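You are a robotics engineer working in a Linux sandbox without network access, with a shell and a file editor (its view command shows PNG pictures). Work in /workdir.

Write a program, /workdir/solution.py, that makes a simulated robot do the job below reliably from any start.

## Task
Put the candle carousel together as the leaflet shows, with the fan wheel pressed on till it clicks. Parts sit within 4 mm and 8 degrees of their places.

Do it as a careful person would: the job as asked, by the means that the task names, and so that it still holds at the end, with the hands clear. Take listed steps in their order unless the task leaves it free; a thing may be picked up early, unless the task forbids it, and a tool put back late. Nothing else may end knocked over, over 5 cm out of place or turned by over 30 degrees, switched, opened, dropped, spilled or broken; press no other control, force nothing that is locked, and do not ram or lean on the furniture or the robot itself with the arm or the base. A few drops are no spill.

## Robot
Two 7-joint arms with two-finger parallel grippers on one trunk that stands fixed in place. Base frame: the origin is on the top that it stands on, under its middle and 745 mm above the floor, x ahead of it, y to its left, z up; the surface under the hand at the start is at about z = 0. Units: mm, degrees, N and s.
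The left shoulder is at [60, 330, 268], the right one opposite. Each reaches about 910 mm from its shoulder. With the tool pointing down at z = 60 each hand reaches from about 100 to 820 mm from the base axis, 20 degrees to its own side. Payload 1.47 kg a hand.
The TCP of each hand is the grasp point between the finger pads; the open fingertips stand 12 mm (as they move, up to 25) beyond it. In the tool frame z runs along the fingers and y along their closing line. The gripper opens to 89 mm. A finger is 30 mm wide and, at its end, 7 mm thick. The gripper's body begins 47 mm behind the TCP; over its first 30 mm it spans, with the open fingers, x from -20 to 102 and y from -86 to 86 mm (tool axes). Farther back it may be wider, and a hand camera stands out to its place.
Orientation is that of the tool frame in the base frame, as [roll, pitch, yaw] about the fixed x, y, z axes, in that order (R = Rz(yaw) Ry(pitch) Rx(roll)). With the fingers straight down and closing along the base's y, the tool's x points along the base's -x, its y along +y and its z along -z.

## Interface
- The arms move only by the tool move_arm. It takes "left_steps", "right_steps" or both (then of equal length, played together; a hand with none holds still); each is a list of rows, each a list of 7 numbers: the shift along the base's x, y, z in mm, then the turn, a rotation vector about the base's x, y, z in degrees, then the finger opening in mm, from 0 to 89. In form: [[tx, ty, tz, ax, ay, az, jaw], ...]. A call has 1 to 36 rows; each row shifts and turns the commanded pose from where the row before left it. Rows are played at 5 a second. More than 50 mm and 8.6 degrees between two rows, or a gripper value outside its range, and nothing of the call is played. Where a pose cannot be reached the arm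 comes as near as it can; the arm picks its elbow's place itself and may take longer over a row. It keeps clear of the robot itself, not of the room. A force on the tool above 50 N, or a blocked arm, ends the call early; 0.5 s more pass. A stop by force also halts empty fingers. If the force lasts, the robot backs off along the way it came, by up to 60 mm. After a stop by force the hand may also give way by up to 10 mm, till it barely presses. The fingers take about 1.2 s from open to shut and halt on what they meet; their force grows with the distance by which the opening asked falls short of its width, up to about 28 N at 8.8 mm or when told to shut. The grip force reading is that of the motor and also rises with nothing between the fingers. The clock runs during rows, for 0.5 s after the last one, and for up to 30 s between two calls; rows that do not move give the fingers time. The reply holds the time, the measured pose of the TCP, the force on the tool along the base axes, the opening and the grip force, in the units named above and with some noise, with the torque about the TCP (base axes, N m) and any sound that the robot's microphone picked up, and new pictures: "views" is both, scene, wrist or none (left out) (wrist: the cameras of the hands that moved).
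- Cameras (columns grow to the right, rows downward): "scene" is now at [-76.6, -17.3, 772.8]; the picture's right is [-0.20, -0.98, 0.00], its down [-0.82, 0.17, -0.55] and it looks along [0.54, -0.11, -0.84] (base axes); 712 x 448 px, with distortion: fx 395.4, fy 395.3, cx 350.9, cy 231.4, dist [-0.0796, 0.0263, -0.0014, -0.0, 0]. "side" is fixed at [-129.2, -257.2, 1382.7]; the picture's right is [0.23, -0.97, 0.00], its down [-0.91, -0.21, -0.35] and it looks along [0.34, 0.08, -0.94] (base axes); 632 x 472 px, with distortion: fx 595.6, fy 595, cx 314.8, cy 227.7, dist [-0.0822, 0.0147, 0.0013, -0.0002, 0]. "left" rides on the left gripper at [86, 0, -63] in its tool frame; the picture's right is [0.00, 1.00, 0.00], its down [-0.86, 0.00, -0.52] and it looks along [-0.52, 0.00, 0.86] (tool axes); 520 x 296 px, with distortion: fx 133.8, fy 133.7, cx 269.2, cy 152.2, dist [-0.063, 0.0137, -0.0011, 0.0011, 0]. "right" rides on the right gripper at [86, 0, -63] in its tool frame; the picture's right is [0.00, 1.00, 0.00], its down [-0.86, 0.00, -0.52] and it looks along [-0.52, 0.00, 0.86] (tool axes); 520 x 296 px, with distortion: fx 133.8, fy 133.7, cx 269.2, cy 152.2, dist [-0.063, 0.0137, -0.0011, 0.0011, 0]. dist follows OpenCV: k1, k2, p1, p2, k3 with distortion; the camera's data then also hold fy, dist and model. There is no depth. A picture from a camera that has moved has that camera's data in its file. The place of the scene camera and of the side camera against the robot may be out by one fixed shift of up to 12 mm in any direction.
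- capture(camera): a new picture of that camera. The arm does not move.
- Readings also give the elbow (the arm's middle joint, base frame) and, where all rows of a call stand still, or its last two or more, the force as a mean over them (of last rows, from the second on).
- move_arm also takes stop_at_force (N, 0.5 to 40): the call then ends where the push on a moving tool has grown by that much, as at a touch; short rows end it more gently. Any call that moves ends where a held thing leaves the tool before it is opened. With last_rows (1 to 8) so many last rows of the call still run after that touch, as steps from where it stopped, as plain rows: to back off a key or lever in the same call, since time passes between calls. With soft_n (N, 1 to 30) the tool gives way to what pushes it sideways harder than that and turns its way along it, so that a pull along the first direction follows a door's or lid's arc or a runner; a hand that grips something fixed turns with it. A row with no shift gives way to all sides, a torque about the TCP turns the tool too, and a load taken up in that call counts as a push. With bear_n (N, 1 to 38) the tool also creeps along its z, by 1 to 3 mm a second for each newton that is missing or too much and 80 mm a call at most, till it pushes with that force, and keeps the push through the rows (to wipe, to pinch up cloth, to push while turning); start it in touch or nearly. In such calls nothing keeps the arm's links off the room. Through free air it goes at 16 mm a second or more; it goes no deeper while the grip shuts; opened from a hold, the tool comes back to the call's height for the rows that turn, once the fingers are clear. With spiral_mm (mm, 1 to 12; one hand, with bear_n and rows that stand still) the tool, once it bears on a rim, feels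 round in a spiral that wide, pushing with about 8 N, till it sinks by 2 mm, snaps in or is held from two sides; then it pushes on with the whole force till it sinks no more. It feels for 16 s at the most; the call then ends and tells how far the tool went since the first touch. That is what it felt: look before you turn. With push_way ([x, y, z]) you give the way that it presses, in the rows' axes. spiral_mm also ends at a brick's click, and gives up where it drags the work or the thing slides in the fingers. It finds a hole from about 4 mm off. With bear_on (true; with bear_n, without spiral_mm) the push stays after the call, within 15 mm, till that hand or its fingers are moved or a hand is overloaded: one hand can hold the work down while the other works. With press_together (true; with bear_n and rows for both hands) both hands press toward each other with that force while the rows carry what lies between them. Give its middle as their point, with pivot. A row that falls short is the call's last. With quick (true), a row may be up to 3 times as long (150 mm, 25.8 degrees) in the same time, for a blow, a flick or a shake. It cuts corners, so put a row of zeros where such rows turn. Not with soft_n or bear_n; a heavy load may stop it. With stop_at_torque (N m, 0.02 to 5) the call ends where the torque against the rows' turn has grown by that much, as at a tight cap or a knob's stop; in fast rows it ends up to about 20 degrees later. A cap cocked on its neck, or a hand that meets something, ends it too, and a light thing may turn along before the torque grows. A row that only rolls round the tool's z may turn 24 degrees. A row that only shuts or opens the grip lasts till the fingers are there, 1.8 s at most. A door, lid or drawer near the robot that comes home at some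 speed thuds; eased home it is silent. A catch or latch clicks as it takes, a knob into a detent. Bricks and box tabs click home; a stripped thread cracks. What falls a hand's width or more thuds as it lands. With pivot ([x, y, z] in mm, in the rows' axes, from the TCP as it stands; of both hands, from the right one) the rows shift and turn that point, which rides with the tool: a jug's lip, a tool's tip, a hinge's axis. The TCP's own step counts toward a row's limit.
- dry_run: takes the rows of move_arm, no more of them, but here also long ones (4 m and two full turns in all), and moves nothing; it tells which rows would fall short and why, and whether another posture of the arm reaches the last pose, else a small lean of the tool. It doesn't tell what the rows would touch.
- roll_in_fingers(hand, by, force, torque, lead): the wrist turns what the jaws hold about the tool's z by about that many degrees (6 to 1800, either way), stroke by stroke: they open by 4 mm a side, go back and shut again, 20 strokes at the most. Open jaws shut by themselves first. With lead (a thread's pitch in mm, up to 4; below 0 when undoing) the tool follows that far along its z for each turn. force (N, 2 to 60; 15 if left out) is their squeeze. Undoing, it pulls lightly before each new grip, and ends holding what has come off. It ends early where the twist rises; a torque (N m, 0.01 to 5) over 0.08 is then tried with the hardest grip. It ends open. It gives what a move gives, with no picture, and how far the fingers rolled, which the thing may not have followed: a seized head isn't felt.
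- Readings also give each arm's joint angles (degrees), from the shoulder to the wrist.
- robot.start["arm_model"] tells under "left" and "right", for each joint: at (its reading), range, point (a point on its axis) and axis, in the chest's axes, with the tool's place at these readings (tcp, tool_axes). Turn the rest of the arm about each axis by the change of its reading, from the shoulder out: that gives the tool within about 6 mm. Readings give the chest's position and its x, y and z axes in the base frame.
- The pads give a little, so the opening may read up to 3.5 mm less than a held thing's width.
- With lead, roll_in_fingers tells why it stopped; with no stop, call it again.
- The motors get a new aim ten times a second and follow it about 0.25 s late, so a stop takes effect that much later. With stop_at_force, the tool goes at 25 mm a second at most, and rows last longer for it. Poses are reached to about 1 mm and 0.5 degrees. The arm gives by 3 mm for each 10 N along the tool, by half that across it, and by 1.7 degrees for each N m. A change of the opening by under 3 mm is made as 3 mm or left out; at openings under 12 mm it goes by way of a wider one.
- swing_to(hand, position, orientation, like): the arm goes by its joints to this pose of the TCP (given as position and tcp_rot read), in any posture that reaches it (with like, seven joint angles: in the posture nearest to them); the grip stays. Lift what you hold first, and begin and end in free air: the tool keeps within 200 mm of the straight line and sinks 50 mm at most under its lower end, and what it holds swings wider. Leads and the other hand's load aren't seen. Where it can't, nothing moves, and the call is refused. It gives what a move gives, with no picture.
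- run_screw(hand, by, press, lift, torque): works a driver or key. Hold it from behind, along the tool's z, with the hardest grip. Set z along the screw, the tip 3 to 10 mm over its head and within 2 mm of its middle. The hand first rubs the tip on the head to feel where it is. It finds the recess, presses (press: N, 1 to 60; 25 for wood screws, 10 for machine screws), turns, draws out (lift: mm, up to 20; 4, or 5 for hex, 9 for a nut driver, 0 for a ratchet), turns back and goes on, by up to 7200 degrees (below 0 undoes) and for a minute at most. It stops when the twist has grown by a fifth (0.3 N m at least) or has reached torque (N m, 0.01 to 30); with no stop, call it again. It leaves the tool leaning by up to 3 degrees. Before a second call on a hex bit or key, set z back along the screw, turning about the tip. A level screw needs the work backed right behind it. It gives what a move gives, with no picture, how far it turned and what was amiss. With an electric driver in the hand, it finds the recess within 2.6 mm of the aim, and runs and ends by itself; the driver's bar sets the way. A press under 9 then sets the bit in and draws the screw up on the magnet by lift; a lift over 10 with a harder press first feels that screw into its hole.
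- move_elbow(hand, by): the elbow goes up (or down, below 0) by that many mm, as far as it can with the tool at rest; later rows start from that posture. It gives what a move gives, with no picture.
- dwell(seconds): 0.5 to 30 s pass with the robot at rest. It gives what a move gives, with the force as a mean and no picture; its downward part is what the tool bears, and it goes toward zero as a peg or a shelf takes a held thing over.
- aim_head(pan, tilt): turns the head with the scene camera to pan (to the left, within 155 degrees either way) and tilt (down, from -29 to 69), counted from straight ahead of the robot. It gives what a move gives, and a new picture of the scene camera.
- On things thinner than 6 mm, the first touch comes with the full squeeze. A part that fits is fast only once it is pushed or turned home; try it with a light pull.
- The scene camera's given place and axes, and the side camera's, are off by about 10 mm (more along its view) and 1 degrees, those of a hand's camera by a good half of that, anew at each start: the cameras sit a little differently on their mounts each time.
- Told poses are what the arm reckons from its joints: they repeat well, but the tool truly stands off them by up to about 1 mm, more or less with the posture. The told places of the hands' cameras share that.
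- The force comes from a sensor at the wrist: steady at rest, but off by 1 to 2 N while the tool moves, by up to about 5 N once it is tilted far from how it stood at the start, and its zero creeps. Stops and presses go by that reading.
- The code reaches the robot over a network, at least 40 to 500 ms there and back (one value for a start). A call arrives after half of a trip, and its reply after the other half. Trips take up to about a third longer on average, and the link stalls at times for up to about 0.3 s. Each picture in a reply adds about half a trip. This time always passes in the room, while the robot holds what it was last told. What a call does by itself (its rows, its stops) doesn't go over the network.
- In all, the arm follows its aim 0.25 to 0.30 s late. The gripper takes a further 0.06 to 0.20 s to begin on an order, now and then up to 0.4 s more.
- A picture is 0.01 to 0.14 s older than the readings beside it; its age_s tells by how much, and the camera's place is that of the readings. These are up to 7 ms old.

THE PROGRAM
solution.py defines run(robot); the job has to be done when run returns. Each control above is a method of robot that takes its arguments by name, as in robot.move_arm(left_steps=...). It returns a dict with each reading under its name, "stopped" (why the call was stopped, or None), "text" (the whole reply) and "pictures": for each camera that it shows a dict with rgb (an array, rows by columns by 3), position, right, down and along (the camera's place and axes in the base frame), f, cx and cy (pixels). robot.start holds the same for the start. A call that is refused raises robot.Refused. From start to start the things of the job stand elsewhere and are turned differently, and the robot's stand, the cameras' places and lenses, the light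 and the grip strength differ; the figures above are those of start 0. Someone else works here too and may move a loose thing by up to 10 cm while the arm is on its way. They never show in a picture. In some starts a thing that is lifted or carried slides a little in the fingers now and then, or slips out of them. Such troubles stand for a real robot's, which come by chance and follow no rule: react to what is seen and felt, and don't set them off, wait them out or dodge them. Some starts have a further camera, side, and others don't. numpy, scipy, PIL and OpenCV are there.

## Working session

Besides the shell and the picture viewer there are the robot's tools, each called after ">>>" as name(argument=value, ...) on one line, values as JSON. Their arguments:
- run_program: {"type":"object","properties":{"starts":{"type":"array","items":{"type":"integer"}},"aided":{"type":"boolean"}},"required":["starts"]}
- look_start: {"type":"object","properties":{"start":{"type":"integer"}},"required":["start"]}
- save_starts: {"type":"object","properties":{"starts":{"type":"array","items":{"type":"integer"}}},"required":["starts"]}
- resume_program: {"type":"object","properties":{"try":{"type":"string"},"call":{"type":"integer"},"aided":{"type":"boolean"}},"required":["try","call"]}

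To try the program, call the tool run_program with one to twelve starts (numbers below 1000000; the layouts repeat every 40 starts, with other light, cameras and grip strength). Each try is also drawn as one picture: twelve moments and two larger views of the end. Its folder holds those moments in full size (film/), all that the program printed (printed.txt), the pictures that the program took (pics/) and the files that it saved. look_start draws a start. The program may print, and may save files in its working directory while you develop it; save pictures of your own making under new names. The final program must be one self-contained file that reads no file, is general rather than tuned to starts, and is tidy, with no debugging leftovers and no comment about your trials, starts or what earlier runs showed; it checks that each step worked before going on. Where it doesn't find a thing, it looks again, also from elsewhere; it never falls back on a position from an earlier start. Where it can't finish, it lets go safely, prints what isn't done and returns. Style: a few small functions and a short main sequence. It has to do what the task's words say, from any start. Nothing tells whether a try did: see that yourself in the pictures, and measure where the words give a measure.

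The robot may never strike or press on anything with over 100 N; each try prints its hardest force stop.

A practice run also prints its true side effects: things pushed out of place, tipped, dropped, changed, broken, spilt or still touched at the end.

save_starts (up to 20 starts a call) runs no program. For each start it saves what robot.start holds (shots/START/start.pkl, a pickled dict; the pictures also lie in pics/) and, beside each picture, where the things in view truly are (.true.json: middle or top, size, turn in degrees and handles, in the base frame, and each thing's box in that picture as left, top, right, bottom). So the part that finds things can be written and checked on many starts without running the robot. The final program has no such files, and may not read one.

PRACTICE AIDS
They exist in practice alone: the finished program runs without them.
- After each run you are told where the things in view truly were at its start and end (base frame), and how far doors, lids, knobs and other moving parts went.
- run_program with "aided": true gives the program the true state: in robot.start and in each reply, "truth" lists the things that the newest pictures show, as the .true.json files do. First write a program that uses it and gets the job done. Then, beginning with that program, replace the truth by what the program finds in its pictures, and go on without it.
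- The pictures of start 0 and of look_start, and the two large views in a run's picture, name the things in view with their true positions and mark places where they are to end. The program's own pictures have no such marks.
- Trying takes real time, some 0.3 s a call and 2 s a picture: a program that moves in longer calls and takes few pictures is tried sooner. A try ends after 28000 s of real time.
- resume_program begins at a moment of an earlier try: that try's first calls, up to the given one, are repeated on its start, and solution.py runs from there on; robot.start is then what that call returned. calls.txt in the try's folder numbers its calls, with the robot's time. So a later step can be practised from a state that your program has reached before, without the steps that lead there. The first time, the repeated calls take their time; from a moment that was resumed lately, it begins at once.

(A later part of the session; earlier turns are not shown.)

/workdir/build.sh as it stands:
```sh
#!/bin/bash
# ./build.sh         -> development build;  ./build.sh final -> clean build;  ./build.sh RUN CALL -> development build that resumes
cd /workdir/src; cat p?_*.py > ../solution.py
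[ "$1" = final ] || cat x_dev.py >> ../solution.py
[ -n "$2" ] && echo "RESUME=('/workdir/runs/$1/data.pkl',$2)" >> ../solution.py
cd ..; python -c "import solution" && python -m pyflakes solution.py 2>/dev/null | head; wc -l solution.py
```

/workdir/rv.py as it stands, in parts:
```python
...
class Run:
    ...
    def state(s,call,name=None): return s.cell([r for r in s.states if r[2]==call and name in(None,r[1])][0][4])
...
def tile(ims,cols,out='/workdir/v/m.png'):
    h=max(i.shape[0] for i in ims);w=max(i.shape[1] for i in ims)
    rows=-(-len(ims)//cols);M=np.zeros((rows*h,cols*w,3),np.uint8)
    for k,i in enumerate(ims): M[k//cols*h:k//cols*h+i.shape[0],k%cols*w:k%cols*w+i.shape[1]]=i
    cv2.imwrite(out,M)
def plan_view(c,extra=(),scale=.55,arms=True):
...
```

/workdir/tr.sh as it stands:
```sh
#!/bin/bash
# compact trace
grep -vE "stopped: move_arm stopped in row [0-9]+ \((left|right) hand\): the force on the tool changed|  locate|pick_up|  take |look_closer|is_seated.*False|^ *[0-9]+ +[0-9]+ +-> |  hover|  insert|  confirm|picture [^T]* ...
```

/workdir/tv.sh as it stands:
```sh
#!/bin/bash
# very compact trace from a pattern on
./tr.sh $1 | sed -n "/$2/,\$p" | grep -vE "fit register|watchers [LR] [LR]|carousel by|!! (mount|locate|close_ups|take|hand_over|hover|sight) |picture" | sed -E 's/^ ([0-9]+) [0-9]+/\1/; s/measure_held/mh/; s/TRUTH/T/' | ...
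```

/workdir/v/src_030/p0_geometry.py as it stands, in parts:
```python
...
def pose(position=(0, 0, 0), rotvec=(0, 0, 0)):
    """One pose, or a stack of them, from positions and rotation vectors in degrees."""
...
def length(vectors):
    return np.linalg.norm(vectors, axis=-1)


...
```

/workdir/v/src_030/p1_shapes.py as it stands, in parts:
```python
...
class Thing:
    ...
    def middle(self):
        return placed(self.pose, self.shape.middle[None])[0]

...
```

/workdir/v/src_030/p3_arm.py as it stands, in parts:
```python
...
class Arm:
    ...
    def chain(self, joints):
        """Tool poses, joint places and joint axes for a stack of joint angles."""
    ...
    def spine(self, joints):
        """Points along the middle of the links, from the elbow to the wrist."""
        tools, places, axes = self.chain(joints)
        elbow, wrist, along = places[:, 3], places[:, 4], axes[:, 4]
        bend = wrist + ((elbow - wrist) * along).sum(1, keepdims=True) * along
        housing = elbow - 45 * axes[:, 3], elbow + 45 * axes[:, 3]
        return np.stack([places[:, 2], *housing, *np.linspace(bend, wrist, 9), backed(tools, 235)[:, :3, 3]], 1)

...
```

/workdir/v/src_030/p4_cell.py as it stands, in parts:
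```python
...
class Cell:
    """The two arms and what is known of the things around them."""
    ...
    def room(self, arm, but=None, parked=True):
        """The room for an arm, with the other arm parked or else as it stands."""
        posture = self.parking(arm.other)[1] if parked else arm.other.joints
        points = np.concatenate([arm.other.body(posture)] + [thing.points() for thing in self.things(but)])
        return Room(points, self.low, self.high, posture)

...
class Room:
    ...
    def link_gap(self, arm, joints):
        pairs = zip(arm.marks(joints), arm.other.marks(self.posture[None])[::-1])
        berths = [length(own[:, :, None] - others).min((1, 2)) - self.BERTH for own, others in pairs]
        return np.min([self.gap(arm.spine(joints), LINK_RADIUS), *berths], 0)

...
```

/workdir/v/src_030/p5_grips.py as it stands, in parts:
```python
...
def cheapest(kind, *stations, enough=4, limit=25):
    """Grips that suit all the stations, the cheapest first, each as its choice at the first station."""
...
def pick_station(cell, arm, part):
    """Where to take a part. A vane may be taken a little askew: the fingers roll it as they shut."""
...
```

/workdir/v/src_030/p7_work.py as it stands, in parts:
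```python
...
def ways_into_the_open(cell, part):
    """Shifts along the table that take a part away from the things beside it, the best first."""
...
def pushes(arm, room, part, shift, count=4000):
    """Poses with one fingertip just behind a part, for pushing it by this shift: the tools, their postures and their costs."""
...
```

View /workdir/v/m.png

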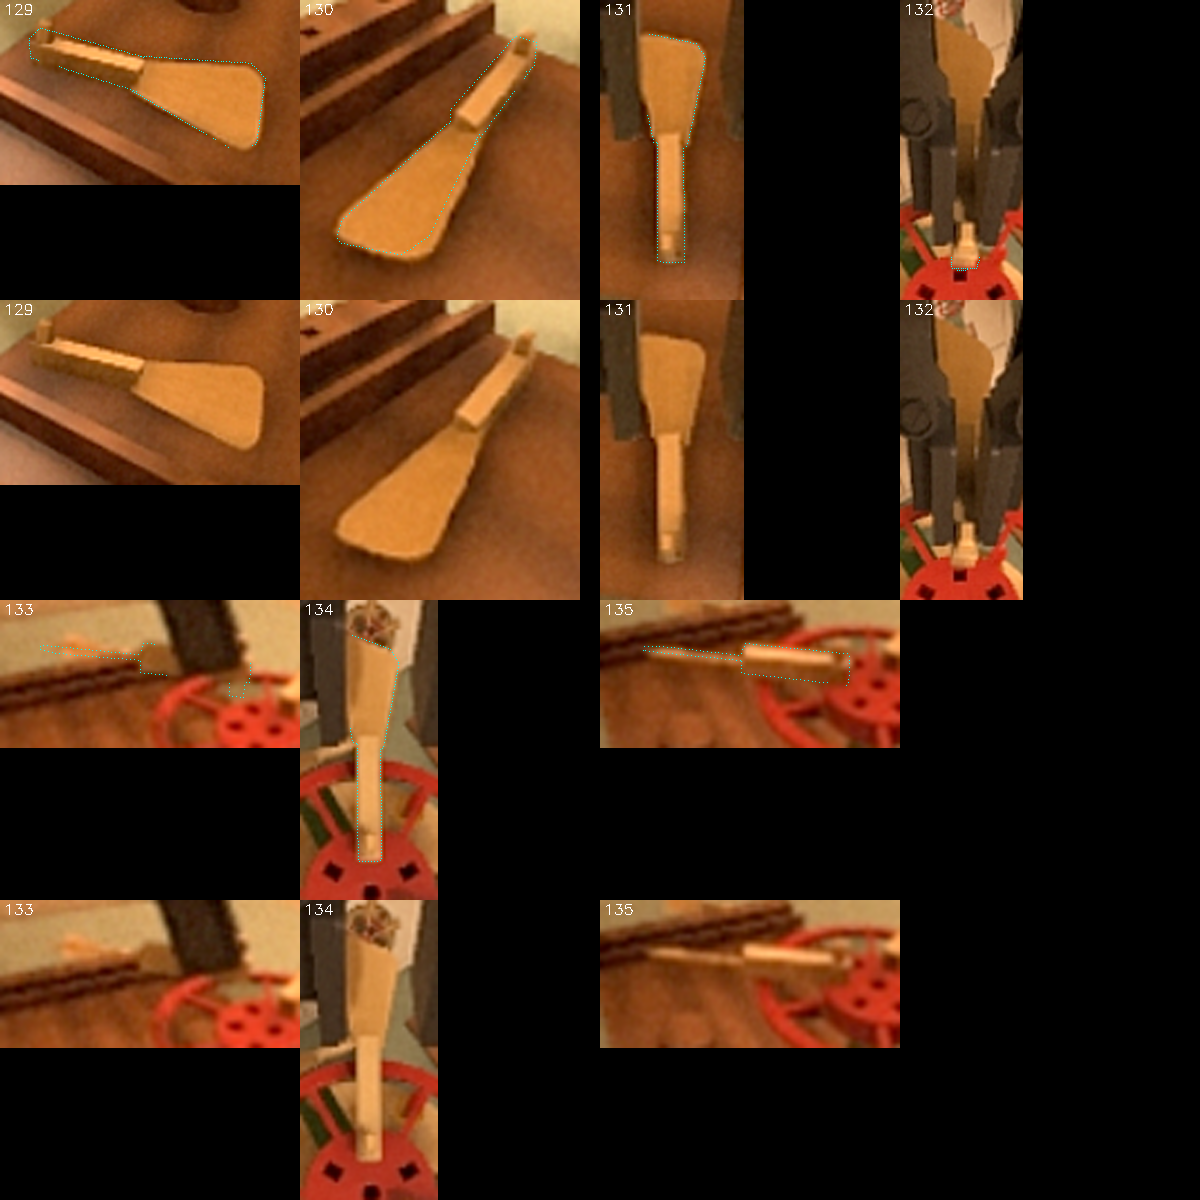

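```bash
cd /workdir && export OMP_NUM_THREADS=1; cat fake.py; cat > a24.py <<'E'
from rv import *
import time
r=Run('031_start73')
ims=[]
for call in (629,745):
    c=r.state(call,'pick_up'); part=min([t for t in c.loose if t.kind=='vane'],key=lambda t:length(t.middle()-[465,-120,10]))
    ims.append(plan_view(c,arms=False,scale=.8)[100:620,300:1100])
    print(call,[ (t.kind,t.pose[:3,3].round()) for t in c.fixed+c.loose])
    ways=ways_into_the_open(c,part); print(ways.round())
    for arm in c.arms:
        print(arm.side,[round(float(min(pushes(arm,c.room(arm,part),part,s)[2],default=99)),1) for s in ways[:10]])
    for drop in (('vane',),('vane','wheel'),('vane','wheel','candle','crown','post')):
        b=c.built; c.built=[t for t in b if t.kind not in drop]
        print(drop,[[round(x.cost,1) for x in cheapest('vane',pick_station(c,arm,part))[:2]] for arm in c.arms]); c.built=b
tile(ims,1)
E
python a24.py
```

```text
# offline planning helpers
import pickle,time,sys,os
exec(''.join(open('/workdir/src/'+f).read() for f in sorted(os.listdir('/workdir/src')) if f[0]=='p'))
np.set_printoptions(suppress=True,precision=1,linewidth=170)
def ypr(T): return np.r_[T[:3,3],Rotation.from_matrix(T[:3,:3]).as_euler('xyz',degrees=True)]
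def tilt(T): return np.degrees(np.arccos(np.clip(T[2,2],-1,1)))
class Fake:
    class Refused(Exception): pass
    def __init__(s,n): s.start=pickle.load(open(f'/workdir/shots/{n}/start.pkl','rb'))
def fake_cell(n):
    things,table=pickle.load(open(f'/workdir/v/th{n}.pkl','rb')); c=Cell(Fake(n)); things=[Thing(t.kind,t.pose,t.sure) for t in things]
    c.table=table; c.set_walls(*table.max(0)[:2],table[:,1].min())
    c.fixed=[t for t in things if t.kind in('robot','rack','tray','leaflet','stand')]; c.built=[t for t in things if t.kind=='base']; c.loose=[t for t in things if t.kind in KIT]
    return c
def gdesc(g):
    z=g.tool[:3,2]; tip=placed(g.tool,np.array([[0,0,tip_reach(g.width)]]))[0]
    return 'c%.1f w%.0f tip%s z%s x%s'%(g.cost,g.width,tip.round().astype(int),z.round(1),g.tool[:3,0].round(1))
class Kin(Fake):
    """teleporting robot"""
    def __init__(s,n):
        super().__init__(n); s.st=dict(s.start); s.arms={k:Arm(s,k) for k in('left','right')}; s.calls=0; s.arms['left'].wall=2000; s.arms['right'].wall=-2000
    def put(s,side,q,w=None):
        a=s.arms[side]; T=a.chain(q[None])[0][0]; s.calls+=1
        s.st.update({side+'_position':T[:3,3],side+'_tcp_rot':Rotation.from_matrix(T[:3,:3]).as_euler('xyz',degrees=True),side+'_joint angles':q,'stopped':None})
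        if w is not None: s.st[side+'_gripper_width']=w
        a.read(s.st); return dict(s.st)
    def move_arm(s,**k):
        side='left' if 'left_steps' in k else 'right'; a=s.arms[side]; T=a.tool; q=a.joints
        for r in k[side+'_steps']: T=nudged(T,np.array(r[:6])); q=a.follow(T[None],q[None],4)[0][0]
        return s.put(side,q,r[6])
    def swing_to(s,hand,position,orientation,like): return s.put(hand,np.array(like))
629 [('robot', array([0., 0., 0.])), ('rack', array([ 325., -496.,    0.])), ('tray', array([351., 142.,  -0.])), ('leaflet', array([ 497., -108.,   -0.])), ('stand', array([ 497., -108.,   -0.])), ('finial', array([530., 181.,   1.])), ('vane', array([ 237., -547.,    5.])), ('vane', array([ 479., -498.,    7.])), ('vane', array([ 449., -194.,   23.]))]
[]
left []
right []
('vane',) [[np.float64(3.0), np.float64(3.1)], [np.float64(4.1), np.float64(4.2)]]
('vane', 'wheel') [[np.float64(3.0), np.float64(3.1)], [np.float64(4.1), np.float64(4.2)]]
('vane', 'wheel', 'candle', 'crown', 'post') [[np.float64(3.0), np.float64(3.1)], [np.float64(4.1), np.float64(4.2)]]
745 [('robot', array([0., 0., 0.])), ('rack', array([ 325., -496.,    0.])), ('tray', array([351., 142.,  -0.])), ('leaflet', array([ 497., -108.,   -0.])), ('stand', array([ 497., -108.,   -0.])), ('finial', array([530., 181.,   1.])), ('vane', array([ 442., -118.,   23.]))]
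[]
left []
right []
('vane',) [[], []]
('vane', 'wheel') [[], []]
('vane', 'wheel', 'candle', 'crown', 'post') [[], []]
```

View /workdir/v/m.png

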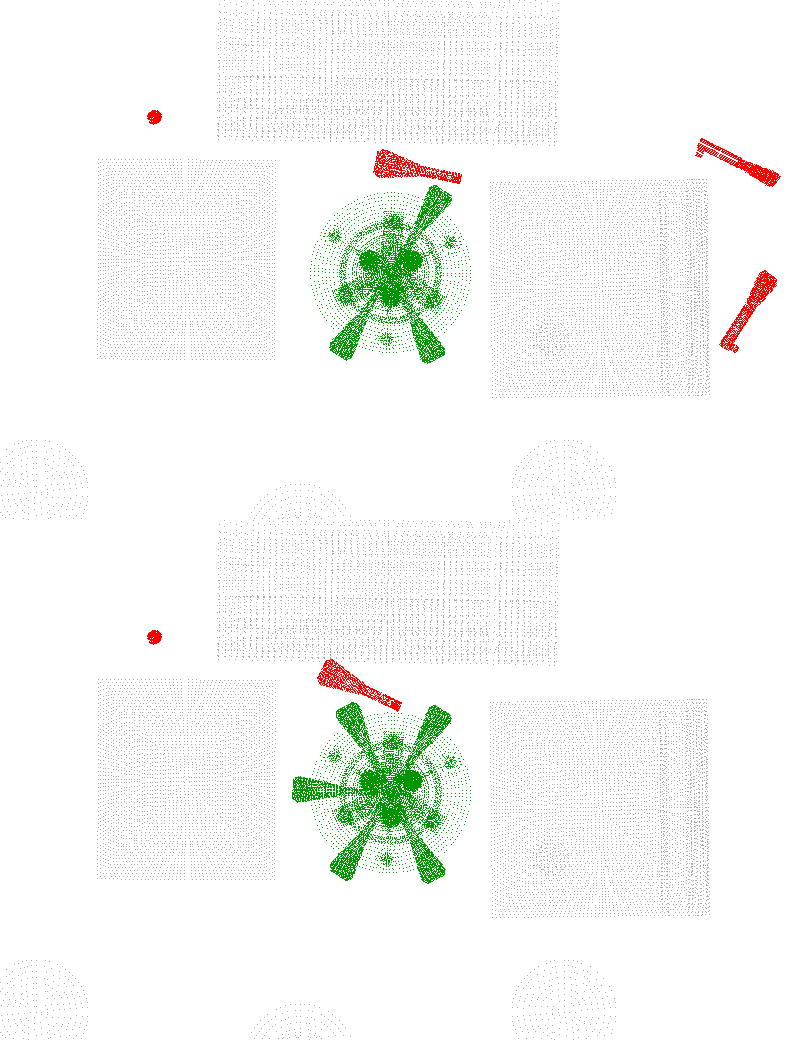

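```bash
cd /workdir && export OMP_NUM_THREADS=1; grep -h "is_seated vane" runs/03[01]_*/trace.txt runs/029_*/trace.txt | sed 's/.*vane\[//; s/\].*//' | awk '$3<40 && !($3>16 && $3<18.5 && $4==0){printf "%d %d %d\n",$3,$4/5,$5}' | sort -k2n | awk '{c[$2]++; z[$2]+=$1; p[$2]+=$3} END{for(k in c) print k*5,c[k],z[k]/c[k],p[k]/c[k]}' | sort -n;  grep -h "is_seated finial" runs/03[01]_*/trace.txt runs/029_*/trace.txt | sed 's/.*finial\[//; s/\].*//' | awk '$3<40'; ./tv.sh 031_start83 "mount vane" | cut -c1-200 | grep -B12 -A25 "blocked" | head -80
```

```text
-95 3 7 -7.33333
-90 10 6.5 -5.3
-85 1 5 -5
-80 6 6.16667 -3.33333
-75 94 3.57447 -3.42553
-70 14 3.71429 -2.85714
-65 1 3 -1
-60 1 1 0
-40 1 3 7
-35 2 2.5 6.5
-30 9 5.88889 7.33333
-25 5 3 -3.4
-20 1 11 13
-10 1 9 11
-5 5 6 1.6
0 8 12.25 2.125
125 1 16 0
145 1 31 -5
160 1 23 0
165 3 20.3333 -1
170 20 22.25 0.1
 254.6  317.1   -0.3   -0.    -0.  -169.7
158.2  -9.1  -0.6  -0.   -0.   16.9
554.3 133.    0.5  -0.   -0.  -19.6
421.1 400.5   0.3   0.    0.   -9.8
220.5 186.2  -0.3   0.    0.   61.2
264.4 223.2   0.4   0.    0.   67.3
 501.6  368.9    0.2    0.     0.  -145.2
557.2 204.1   0.6  -0.    0.   60.4
275.2  90.8   6.9 -84.8 -68.4  93.6
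 206.1  -67.1    7.4   78.1  -79.3 -115.3
265.8 116.9   6.7  86.3 -11.2 -90.6
132.6  49.1   6.9 -71.9 -78.6 -27.8
447.  332.5  -0.4  -0.    0.   56.2
371.7  74.2   8.6 -88.2 -83.9 171.5
273.2  66.8   7.   87.6  27.3 -99.6
132.5 -53.4   7.3 -76.3 -75.4 -53.8
579.9 240.9  -0.    0.    0.  -43.4
496.4  27.1   0.2  -0.   -0.   -6.9
581.3 210.1   0.1   0.    0.  148.2
218.8 107.6  -0.1  -0.   -0.   99.9
481.7 355.7  -0.   -0.   -0.  -20.5
 211.3  183.3    0.7   -0.     0.  -115.7
415.9 366.5  -0.6  -0.   -0.  -84. 
501.1  33.2   0.7   0.   -0.  113.5
 262.5   64.1   -0.7    0.     0.  -128.1
378.4 304.8  10.6 -94.3  22.5  -4.4
273.3 152.2   7.3 -84.8 -43.7 120.6
 106.9 -106.6    8.4   39.3  -87.6  144.3
373.  337.8  -0.    0.    0.  120.3
423.  304.4   7.4 -81.5 -64.5  -9.3
171.3 116.7   8.3 -83.9  69.7  59.7
 183.8  122.1    6.6   84.8   36.3 -144.3
575.8 267.8   0.1   0.    0.  -91.4
384.  350.1  -0.   -0.    0.  156.4
247.2  70.2  -0.1   0.    0.   79.7
231.9 241.    0.   -0.    0.  -57.8
260.7 134.   -0.1   0.    0.   92.4
278.3 292.7   0.3   0.   -0.  133.1
```

```bash
cd /workdir && export OMP_NUM_THREADS=1; grep -n -B14 -A14 "arm was blocked" runs/031_start83/trace.txt | cut -c1-200 | head -60; grep -n "no room\|shove" runs/031_start83/trace.txt | cut -c1-160; grep -n -B3 -A3 "held up" runs/031_start77/trace.txt | cut -c1-200 | head -30
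```

```text
40-  81  297       picture 22 L [ 435.1  112.3  217.1  180.    29.9 -157.5] 
41-  81  298       levelled turntable[ 469.5  130.     6.3   -0.4    0.2 -179.8] s0.44 -> turntable[ 469.4  129.7    6.3   -0.    -0.  -179.8] s0.44
42-  81  305       find turntable vane[ 306.6 -521.4    3.2  -79.3   -5.4    6.8] s0.68 snowman[459.3 358.6   0.8   2.1  -1.3  37.6] s0.59 bell[301.3 324.6   3.2   0.2  -6.   90.4] s0.53 -> turntable[
43-  81  305       levelled turntable[469.6 130.    6.4   0.5   0.2 -59.7] s0.47 -> turntable[469.4 129.6   6.3   0.    0.  -59.8] s0.47
44-  81  305      -> turntable[469.4 129.6   6.3   0.    0.  -59.8] s0.47
45-  81  305    -> turntable[469.4 129.6   6.3   0.    0.  -59.8] s0.47
46-  81  305   is_seated turntable[469.4 129.6   6.3   0.    0.  -59.8] s0.47 -> False
47-  81  305   pick_up turntable[469.4 129.6   6.3   0.    0.  -59.8] s0.47 turntable
48-  81  313     plan_pick turntable[469.4 129.6   6.3   0.    0.  -59.8] s0.47 turntable -> cost 0.6 w8 tip[  0.  -0. 108.] z[ 0. -0. -1.] lean 0 R
49-  83  316     take R turntable[469.4 129.6   6.3   0.    0.  -59.8] s0.47 cost 0.6 w8 tip[  0.  -0. 108.] z[ 0. -0. -1.] lean 0
50-  87  321       picture 23 R [ 469.5  129.6  220.7 -179.8    0.2   60.1] 
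51-  87  322       fit take [-0.1  0.6 -0.  -0.1 -0.  -0.1] 0.57
52-  90  326       hold R w8.0 [   0.5   -0.4    0.    -0.4   -0.3 -119.9] TRUTH [-0.3 -0.1 -1.2] tilt 0/0
53-  91  328   hover R turntable
54:  99  339     stopped: move_arm stopped in row 1 (left hand): the arm was blocked; the commanded pose is now the measured one
55:  99  339     !! travel the left hand was held up: stopped in row 1 (left hand): the arm was blocked; the commanded pose is now the measured one
56:  99  339     !! watchers the left hand was held up: stopped in row 1 (left hand): the arm was blocked; the commanded pose is now the measured one
57:  99  339     !! hover the left hand was held up: stopped in row 1 (left hand): the arm was blocked; the commanded pose is now the measured one
58:  99  339   !! mount the left hand was held up: stopped in row 1 (left hand): the arm was blocked; the commanded pose is now the measured one
59-  99  339 mount turntable
60-  99  339   hover R turntable
61- 106  351     watchers R [ 325.4  -45.9  136.8 -179.9    0.2  -58.4] -> R L
62- 107  352     picture 24 R [ 325.2  -46.   168.4 -179.9    0.2  -58.1] TRUTH [-1.  -0.6 -0.4] tilt 0/0
63- 108  354     picture 25 L [435.4  35.6 197.3 180.   45.   40.4] TRUTH [-1.  -0.6 -0.4] tilt 0/0
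64- 108  354     carousel by base [-0.3 -0.7  0.1]
65- 108  354     fit register [ 0.1  0.   0.  -0.   0.  -0. ] 0.68
66- 108  354     fit register [ 0.2  0.5 -0.  -0.   0.   0. ] 0.38
67- 108  355     hold R w8.0 [-0.4  0.4 -0.1  0.5 -0.4  0.1] TRUTH [-0.6 -1.  -0.4] tilt 0/1
68- 108  355     measure_held R -> 
69- 108  355    -> [325.  -46.8   4.5  -0.    0.  -58.3] R L
70- 108  355   insert R L turntable [325.  -46.8   4.5  -0.    0.  -58.3]
71- 110  361     lower R [325.  -46.8   4.5  -0.    0.  -58.3] 13.50 -> -0.37
72- 112  363   confirm R L turntable turntable[324.8 -46.2   4.1   0.2   0.1 -58.2] s0.47
592: 607 1188     !! plan_pick there is no room to grip the vane
593: 607 1188     shove vane[ 273.1 -364.    10.6  -31.8   12.2 -173.5] s0.87
594: 614 1201     !! pick_up there is no room to grip the vane
595: 614 1201   !! mount there is no room to grip the vane
692: 719 1400     !! plan_pick there is no room to grip the vane
693: 719 1400     shove vane[ 272.5 -367.5   11.2  -23.9   13.1 -164.2] s0.78
694: 726 1416     !! pick_up there is no room to grip the vane
695: 726 1416   !! mount there is no room to grip the vane
708: 735 1429     !! plan_pick there is no room to grip the vane
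709: 735 1429     shove vane[ 265.9 -360.7   10.   -26.5   12.5 -146.7] s0.79
710: 741 1445     !! pick_up there is no room to grip the vane
711: 741 1445   !! mount there is no room to grip the vane
780: 807 1565 cpu {'travel': 10, 'examine': 25, 'find_furniture': 10, 'calibrate': 3, 'find': 33, 'find_parts': 28, 'survey': 43, 'close_ups': 11, 'levelled': 1
615- 656 1110     take L vane[ 388.1 -311.7  222.3  -67.9  -16.9  -15.7] s0.92 cost 2.2 w10 tip[22.   0.  13.8] z[ 0.  0. -1.] lean 69
616- 657 1111       stopped: swing_to stopped (right hand): the held thing left the tool; the commanded pose is now the measured one
617- 657 1111       heard: thud
618: 657 1111       !! travel the left hand was held up: stopped (right hand): the held thing left the tool; the commanded pose is now the measured one
619: 657 1111       !! take the left hand was held up: stopped (right hand): the held thing left the tool; the commanded pose is now the measured one
620: 657 1111     !! hand_over the left hand was held up: stopped (right hand): the held thing left the tool; the commanded pose is now the measured one
621: 657 1111   !! mount the left hand was held up: stopped (right hand): the held thing left the tool; the commanded pose is now the measured one
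622- 657 1111 mount vane
623- 657 1111   hover R vane
624- 657 1111   hand_over R vane
```

```bash
cd /workdir && export OMP_NUM_THREADS=1; sed -n 88,108p runs/031_start83/calls.txt | cut -c1-260; ls runs/031_start83 runs/031_start83/film | head -40; grep -c "was blocked" runs/0{25,26,27,28,29,30,31}_*/trace.txt | grep -v ":0"
```

```text
88 243.8 s move_arm
89 248.7 s move_arm
90 250.9 s move_arm
91 254.2 s move_arm
92 255.7 s move_arm
93 257.5 s swing_to
94 259.3 s swing_to
95 260.6 s move_arm
96 263.2 s move_arm
97 265.9 s swing_to
98 268.5 s swing_to
99 270.2 s move_arm
100 272.7 s swing_to
101 275.1 s swing_to
102 276.5 s move_arm
103 280.0 s swing_to
104 281.3 s move_arm
105 283.6 s swing_to
106 285.4 s swing_to
107 286.8 s move_arm
108 288.3 s move_arm
runs/031_start83:
calls.txt
data.pkl
film
film.png
pics
printed.txt
solution.py
trace.txt

runs/031_start83/film:
00_0s.png
01_45s.png
02_100s.png
03_147s.png
04_280s.png
05_436s.png
06_668s.png
07_872s.png
08_1074s.png
09_1255s.png
10_1543s.png
11_1833s.png
runs/031_start83/trace.txt:5grep: runs/027_*/trace.txt: No such file or directory
grep: runs/028_*/trace.txt: No such file or directory
```

```bash
cd /workdir && cat > solution.py <<'E'
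def run(robot):
    print(robot.start['text'])
    r=robot.aim_head(pan=25,tilt=35); print(r['text'][:100])
E
```

```text
(no output)
```

>>> resume_program(try="031_start83", call=99)

```text
start 83: the program ran to its end; ended at 272 s after 1 calls; force stops 0; side effects: cc table is still touched; picture: runs/032_start83/film.png
truly, at the start (base frame, mm): carousel base middle [325.0, -46.0, 9.0], turned -88.0 degrees; red turntable middle [470.0, 130.0, 87.0], turned -90.0 degrees; wooden fir middle [240.0, 108.0, 31.0], turned 169.0 degrees; wooden snowman middle [459.0, 357.0, 28.0], turned -36.0 degrees; wooden bell middle [301.0, 324.0, 25.0], turned 162.0 degrees; turned post middle [500.0, 225.0, 71.0], turned -90.0 degrees; red candle middle [368.0, 105.0, 41.0], turned -90.0 degrees; turned post middle [470.0, 280.0, 71.0], turned -90.0 degrees; red candle middle [368.0, 165.0, 41.0], turned -90.0 degrees; turned post middle [435.0, 225.0, 71.0], turned -90.0 degrees; red candle middle [368.0, 225.0, 41.0], turned -90.0 degrees; green crown piece middle [330.0, -238.0, 31.0], turned -31.0 degrees; fan vane middle [225.0, -376.0, 10.0], turned -174.0 degrees; fan vane middle [354.0, -504.0, 9.0], turned 5.0 degrees; fan vane middle [368.0, -387.0, 29.0], turned 89.0 degrees; fan vane middle [412.0, -388.0, 29.0], turned 89.0 degrees
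truly, at the end (base frame, mm): carousel base middle [325.0, -46.0, 9.0], turned -88.0 degrees; red turntable middle [325.0, -46.0, 116.0], turned -88.0 degrees; wooden fir middle [240.0, 108.0, 31.0], turned 169.0 degrees; wooden snowman middle [459.0, 357.0, 28.0], turned -36.0 degrees; wooden bell middle [301.0, 324.0, 25.0], turned 162.0 degrees; turned post middle [500.0, 225.0, 71.0], turned -90.0 degrees; red candle middle [368.0, 105.0, 41.0], turned -90.0 degrees; turned post middle [470.0, 280.0, 71.0], turned -90.0 degrees; red candle middle [368.0, 165.0, 41.0], turned -90.0 degrees; turned post middle [435.0, 225.0, 71.0], turned -90.0 degrees; red candle middle [368.0, 225.0, 41.0], turned -90.0 degrees; green crown piece middle [330.0, -238.0, 31.0], turned -31.0 degrees; fan vane middle [225.0, -376.0, 10.0], turned -174.0 degrees; fan vane middle [354.0, -504.0, 9.0], turned 5.0 degrees; fan vane middle [368.0, -387.0, 29.0], turned 89.0 degrees; fan vane middle [412.0, -388.0, 29.0], turned 89.0 degrees
clock: 270.2
left_position: [241.6, 47.6, 412.3]
left_tcp_rot: [179.9, 44.8, 148.1]
left_wrist_force: [0.3, -1.1, -0.2]
left_moment: [0.12, -0.01, 0.07]
left_gripper_width: 89.0
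left_gripper_force: 0.0
left_joint angles: [60.4, -57.2, 7.4, 147.0, -21.9, 53.6, -138.1]
left_elbow: [-54.0, 515.9, 470.0]
right_position: [325.7, -46.0, 168.5]
right_tcp_rot: [-179.7, 0.4, 61.8]
right_wrist_force: [0.1, -0.2, -0.8]
right_moment: [0.02, 0.01, 0.01]
right_gripper_width: 8.0
right_gripper_force: 26.2
right_joint angles: [44.2, -10.8, 2.6, 138.7, 0.8, 52.4, -15.6]
right_elbow: [55.8, -331.0, 566.0]
left joints allow a turn about the tool's z of: [60.0, -360.0]
the left forearm leant on something, up to 47 N
chest position: [0.3, 0.1, 267.9]
chest axes: [[1.0, -0.0001, 0.0], [0.0001, 1.0, 0.0], [0.0, 0.0, 1.0]]
head pan, tilt: [-10.4, 57.4]
stops so far: 1
stopped in row 1 (left hand): the arm was blocked; the commanded pose is now the measured one
clock: 272.0
left_position: [241.5, 47.6, 412.3]
left_tcp_rot: [179.9, 44.8, 148.1]
left_wrist_force
```

```bash
cd /workdir && export OMP_NUM_THREADS=1; ./build.sh; cat > a25.py <<'E'
from rv import *
r=Run('031_start83'); c=r.state(99,'mount'); a=c.arms[0]
print(c.low,c.high,c.table); print(a.joints); sp=a.spine(a.joints[None])[0]; print(sp); print(a.chain(a.joints[None])[1][0]); print(c.room(a,parked=False).link_gap(a,a.joints[None]))
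print(a.chain(a.joints[None])[2][0].round(2))
E
python a25.py; grep -l "leant" runs/0*/trace.txt runs/0*/printed.txt 2>/dev/null | head
```

```text
1841 solution.py
[-900. -690.   -6.] [ 740.  570. 2000.] [[ -55. -690.    0.]
 [ 740. -690.    0.]
 [ 740.  570.    0.]
 [ -55.  570.    0.]]
[  60.4  -57.2    7.4  147.   -21.9   53.6 -138.1]
[[-61.4 544.2 426.9]
 [-93.7 497.  465.8]
 [-13.  535.6 475.5]
 [-60.9 512.7 547.6]
 [-42.4 474.  547.6]
 [-24.  435.4 547.6]
 [ -5.5 396.8 547.6]
 [ 12.9 358.2 547.6]
 [ 31.4 319.6 547.6]
 [ 49.9 281.  547.5]
 [ 68.3 242.3 547.5]
 [ 86.8 203.7 547.5]
 [101.  134.9 578.9]]
[[ 60.1 330.  268.1]
 [ 60.1 330.  268.1]
 [-61.4 544.2 426.9]
 [-53.4 516.3 470.6]
 [ 86.8 203.7 547.5]
 [ 86.8 203.7 547.5]
 [152.  103.3 518.5]]
[-34.2]
[[ 0.   0.  -1. ]
 [ 0.9  0.5  0. ]
 [ 0.4 -0.7 -0.5]
 [ 0.9  0.4  0.1]
 [-0.4  0.9  0. ]
 [ 0.8  0.4  0.5]
 [-0.6  0.4  0.7]]
runs/032_start83/printed.txt
```

View /workdir/runs/032_start83/film.png

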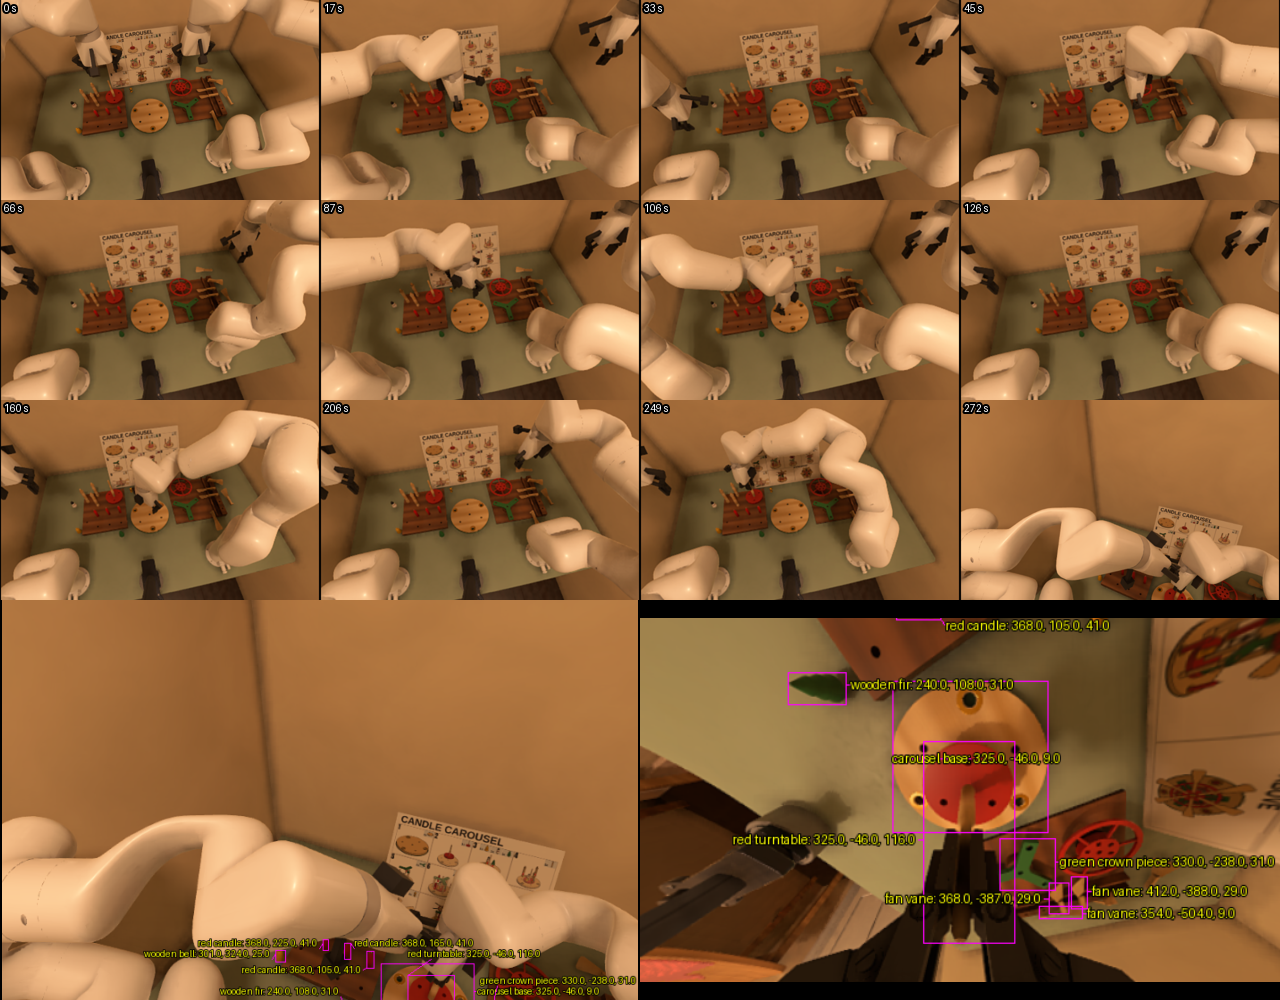

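```bash
cd /workdir && cat > solution.py <<'E'
def run(robot):
    print('\n'.join(l for l in robot.start['text'].split('\n') if l.startswith(('left_p','left_t','left_j','left_e')) or ':' not in l))
E
```

```text
(no output)
```

>>> resume_program(try="031_start83", call=98)

```text
start 83: the program ran to its end; ended at 269 s after 0 calls; force stops 0; side effects: cc table is still touched; picture: runs/033_start83/film.png
truly, at the start (base frame, mm): carousel base middle [325.0, -46.0, 9.0], turned -88.0 degrees; red turntable middle [470.0, 130.0, 87.0], turned -90.0 degrees; wooden fir middle [240.0, 108.0, 31.0], turned 169.0 degrees; wooden snowman middle [459.0, 357.0, 28.0], turned -36.0 degrees; wooden bell middle [301.0, 324.0, 25.0], turned 162.0 degrees; turned post middle [500.0, 225.0, 71.0], turned -90.0 degrees; red candle middle [368.0, 105.0, 41.0], turned -90.0 degrees; turned post middle [470.0, 280.0, 71.0], turned -90.0 degrees; red candle middle [368.0, 165.0, 41.0], turned -90.0 degrees; turned post middle [435.0, 225.0, 71.0], turned -90.0 degrees; red candle middle [368.0, 225.0, 41.0], turned -90.0 degrees; green crown piece middle [330.0, -238.0, 31.0], turned -31.0 degrees; fan vane middle [225.0, -376.0, 10.0], turned -174.0 degrees; fan vane middle [354.0, -504.0, 9.0], turned 5.0 degrees; fan vane middle [368.0, -387.0, 29.0], turned 89.0 degrees; fan vane middle [412.0, -388.0, 29.0], turned 89.0 degrees
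truly, at the end (base frame, mm): carousel base middle [325.0, -46.0, 9.0], turned -88.0 degrees; red turntable middle [325.0, -46.0, 116.0], turned -88.0 degrees; wooden fir middle [240.0, 108.0, 31.0], turned 169.0 degrees; wooden snowman middle [459.0, 357.0, 28.0], turned -36.0 degrees; wooden bell middle [301.0, 324.0, 25.0], turned 162.0 degrees; turned post middle [500.0, 225.0, 71.0], turned -90.0 degrees; red candle middle [368.0, 105.0, 41.0], turned -90.0 degrees; turned post middle [470.0, 280.0, 71.0], turned -90.0 degrees; red candle middle [368.0, 165.0, 41.0], turned -90.0 degrees; turned post middle [435.0, 225.0, 71.0], turned -90.0 degrees; red candle middle [368.0, 225.0, 41.0], turned -90.0 degrees; green crown piece middle [330.0, -238.0, 31.0], turned -31.0 degrees; fan vane middle [225.0, -376.0, 10.0], turned -174.0 degrees; fan vane middle [354.0, -504.0, 9.0], turned 5.0 degrees; fan vane middle [368.0, -387.0, 29.0], turned 89.0 degrees; fan vane middle [412.0, -388.0, 29.0], turned 89.0 degrees
left_position: [240.2, 46.5, 412.2]
left_tcp_rot: [179.8, 44.8, 147.5]
left_joint angles: [39.5, -61.9, 19.9, 147.8, 1.3, 50.2, -156.8]
left_elbow: [-133.0, 465.9, 450.0]
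```

>>> resume_program(try="031_start83", call=97)

```text
start 83: the program ran to its end; ended at 266 s after 0 calls; force stops 0; side effects: cc table is still touched; picture: runs/034_start83/film.png
truly, at the start (base frame, mm): carousel base middle [325.0, -46.0, 9.0], turned -88.0 degrees; red turntable middle [470.0, 130.0, 87.0], turned -90.0 degrees; wooden fir middle [240.0, 108.0, 31.0], turned 169.0 degrees; wooden snowman middle [459.0, 357.0, 28.0], turned -36.0 degrees; wooden bell middle [301.0, 324.0, 25.0], turned 162.0 degrees; turned post middle [500.0, 225.0, 71.0], turned -90.0 degrees; red candle middle [368.0, 105.0, 41.0], turned -90.0 degrees; turned post middle [470.0, 280.0, 71.0], turned -90.0 degrees; red candle middle [368.0, 165.0, 41.0], turned -90.0 degrees; turned post middle [435.0, 225.0, 71.0], turned -90.0 degrees; red candle middle [368.0, 225.0, 41.0], turned -90.0 degrees; green crown piece middle [330.0, -238.0, 31.0], turned -31.0 degrees; fan vane middle [225.0, -376.0, 10.0], turned -174.0 degrees; fan vane middle [354.0, -504.0, 9.0], turned 5.0 degrees; fan vane middle [368.0, -387.0, 29.0], turned 89.0 degrees; fan vane middle [412.0, -388.0, 29.0], turned 89.0 degrees
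truly, at the end (base frame, mm): carousel base middle [325.0, -46.0, 9.0], turned -88.0 degrees; red turntable middle [325.0, -46.0, 116.0], turned -88.0 degrees; wooden fir middle [240.0, 108.0, 31.0], turned 169.0 degrees; wooden snowman middle [459.0, 357.0, 28.0], turned -36.0 degrees; wooden bell middle [301.0, 324.0, 25.0], turned 162.0 degrees; turned post middle [500.0, 225.0, 71.0], turned -90.0 degrees; red candle middle [368.0, 105.0, 41.0], turned -90.0 degrees; turned post middle [470.0, 280.0, 71.0], turned -90.0 degrees; red candle middle [368.0, 165.0, 41.0], turned -90.0 degrees; turned post middle [435.0, 225.0, 71.0], turned -90.0 degrees; red candle middle [368.0, 225.0, 41.0], turned -90.0 degrees; green crown piece middle [330.0, -238.0, 31.0], turned -31.0 degrees; fan vane middle [225.0, -376.0, 10.0], turned -174.0 degrees; fan vane middle [354.0, -504.0, 9.0], turned 5.0 degrees; fan vane middle [368.0, -387.0, 29.0], turned 89.0 degrees; fan vane middle [412.0, -388.0, 29.0], turned 89.0 degrees
left_position: [303.4, 168.3, 394.5]
left_tcp_rot: [-157.5, 3.0, -104.7]
left_joint angles: [13.5, -54.9, 15.9, 136.6, 6.4, 75.3, -80.4]
left_elbow: [-148.0, 364.9, 478.0]
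```

```bash
cd /workdir && export OMP_NUM_THREADS=1; ./build.sh >/dev/null; cat > a26.py <<'E'
from rv import *
import glob
Q=[];G=[]
for f in sorted(glob.glob('runs/0[23][901]_start*/data.pkl')):
    name=f.split('/')[1]
    if name[:3] not in('029','030','031'): continue
    r=Run(name); c=Cell(r.robot); sts=[(p[2],p[6]) for p in r.pics.values()]+[(s[2],s[4]) for s in r.states]
    st=sts[-1][1]; lo,hi=st['low'],st['high']
    for k,a in enumerate(c.arms):
        q=np.array([s['arms'][k]['joints'] for _,s in sts]); sp=a.spine(q); g=np.minimum(hi[1]-sp[...,1].max(1),sp[...,1].min(1)-lo[1])-60
        Q.append(q*[a.sign,1,a.sign,1,a.sign,1,a.sign]); G.append(g)
        if g.min()<15: i=g.argmin(); print(name,a.side,sts[i][0],g.min().round(),q[i],hi[1],lo[1])
Q=np.concatenate(Q); print(np.array(r.robot.start['arm_model']['left']['range']).T); print(np.percentile(Q,[0,.1,1,5,50,95,99,99.9,100],axis=0))
E
python a26.py
```

```text
029_start18 right 72 13.0 [ 93.9 -79.1 -59.7 176.  -76.8  62.7  46. ] 570.0 -690.0
031_start77 left 855 10.0 [ 63.1 -39.6   6.8 165.7  -5.   58.6 -57.2] 566.5390625 -689.7288818359375
031_start83 left 99 -34.0 [  60.4  -57.2    7.4  147.   -21.9   53.6 -138.1] 570.0 -690.0
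[[-175. -116. -175.   -3. -175.  -95. -175.]
 [ 175.  118.  175.  181.  175.  178.  175.]]
[[-149.8 -115.7  -35.8   20.4 -141.5    9.1 -166.9]
 [-138.2  -75.6  -24.8   21.6 -115.2   10.2 -160.7]
 [-111.7  -66.1  -11.1   46.5  -64.9   28.7 -143.8]
 [ -49.1  -53.    -5.6   75.4  -45.4   41.5  -89.1]
 [  16.7  -17.2   -0.   126.4   -0.1   75.3    0.5]
 [  58.7   35.2   10.8  164.4   49.   103.2  106.3]
 [  70.6   49.5   21.4  172.9   72.7  123.5  137.4]
 [  98.4   68.9   41.1  175.9  108.   133.2  149.9]
 [ 145.6   72.6   64.2  181.2  150.1  138.9  163.3]]
```

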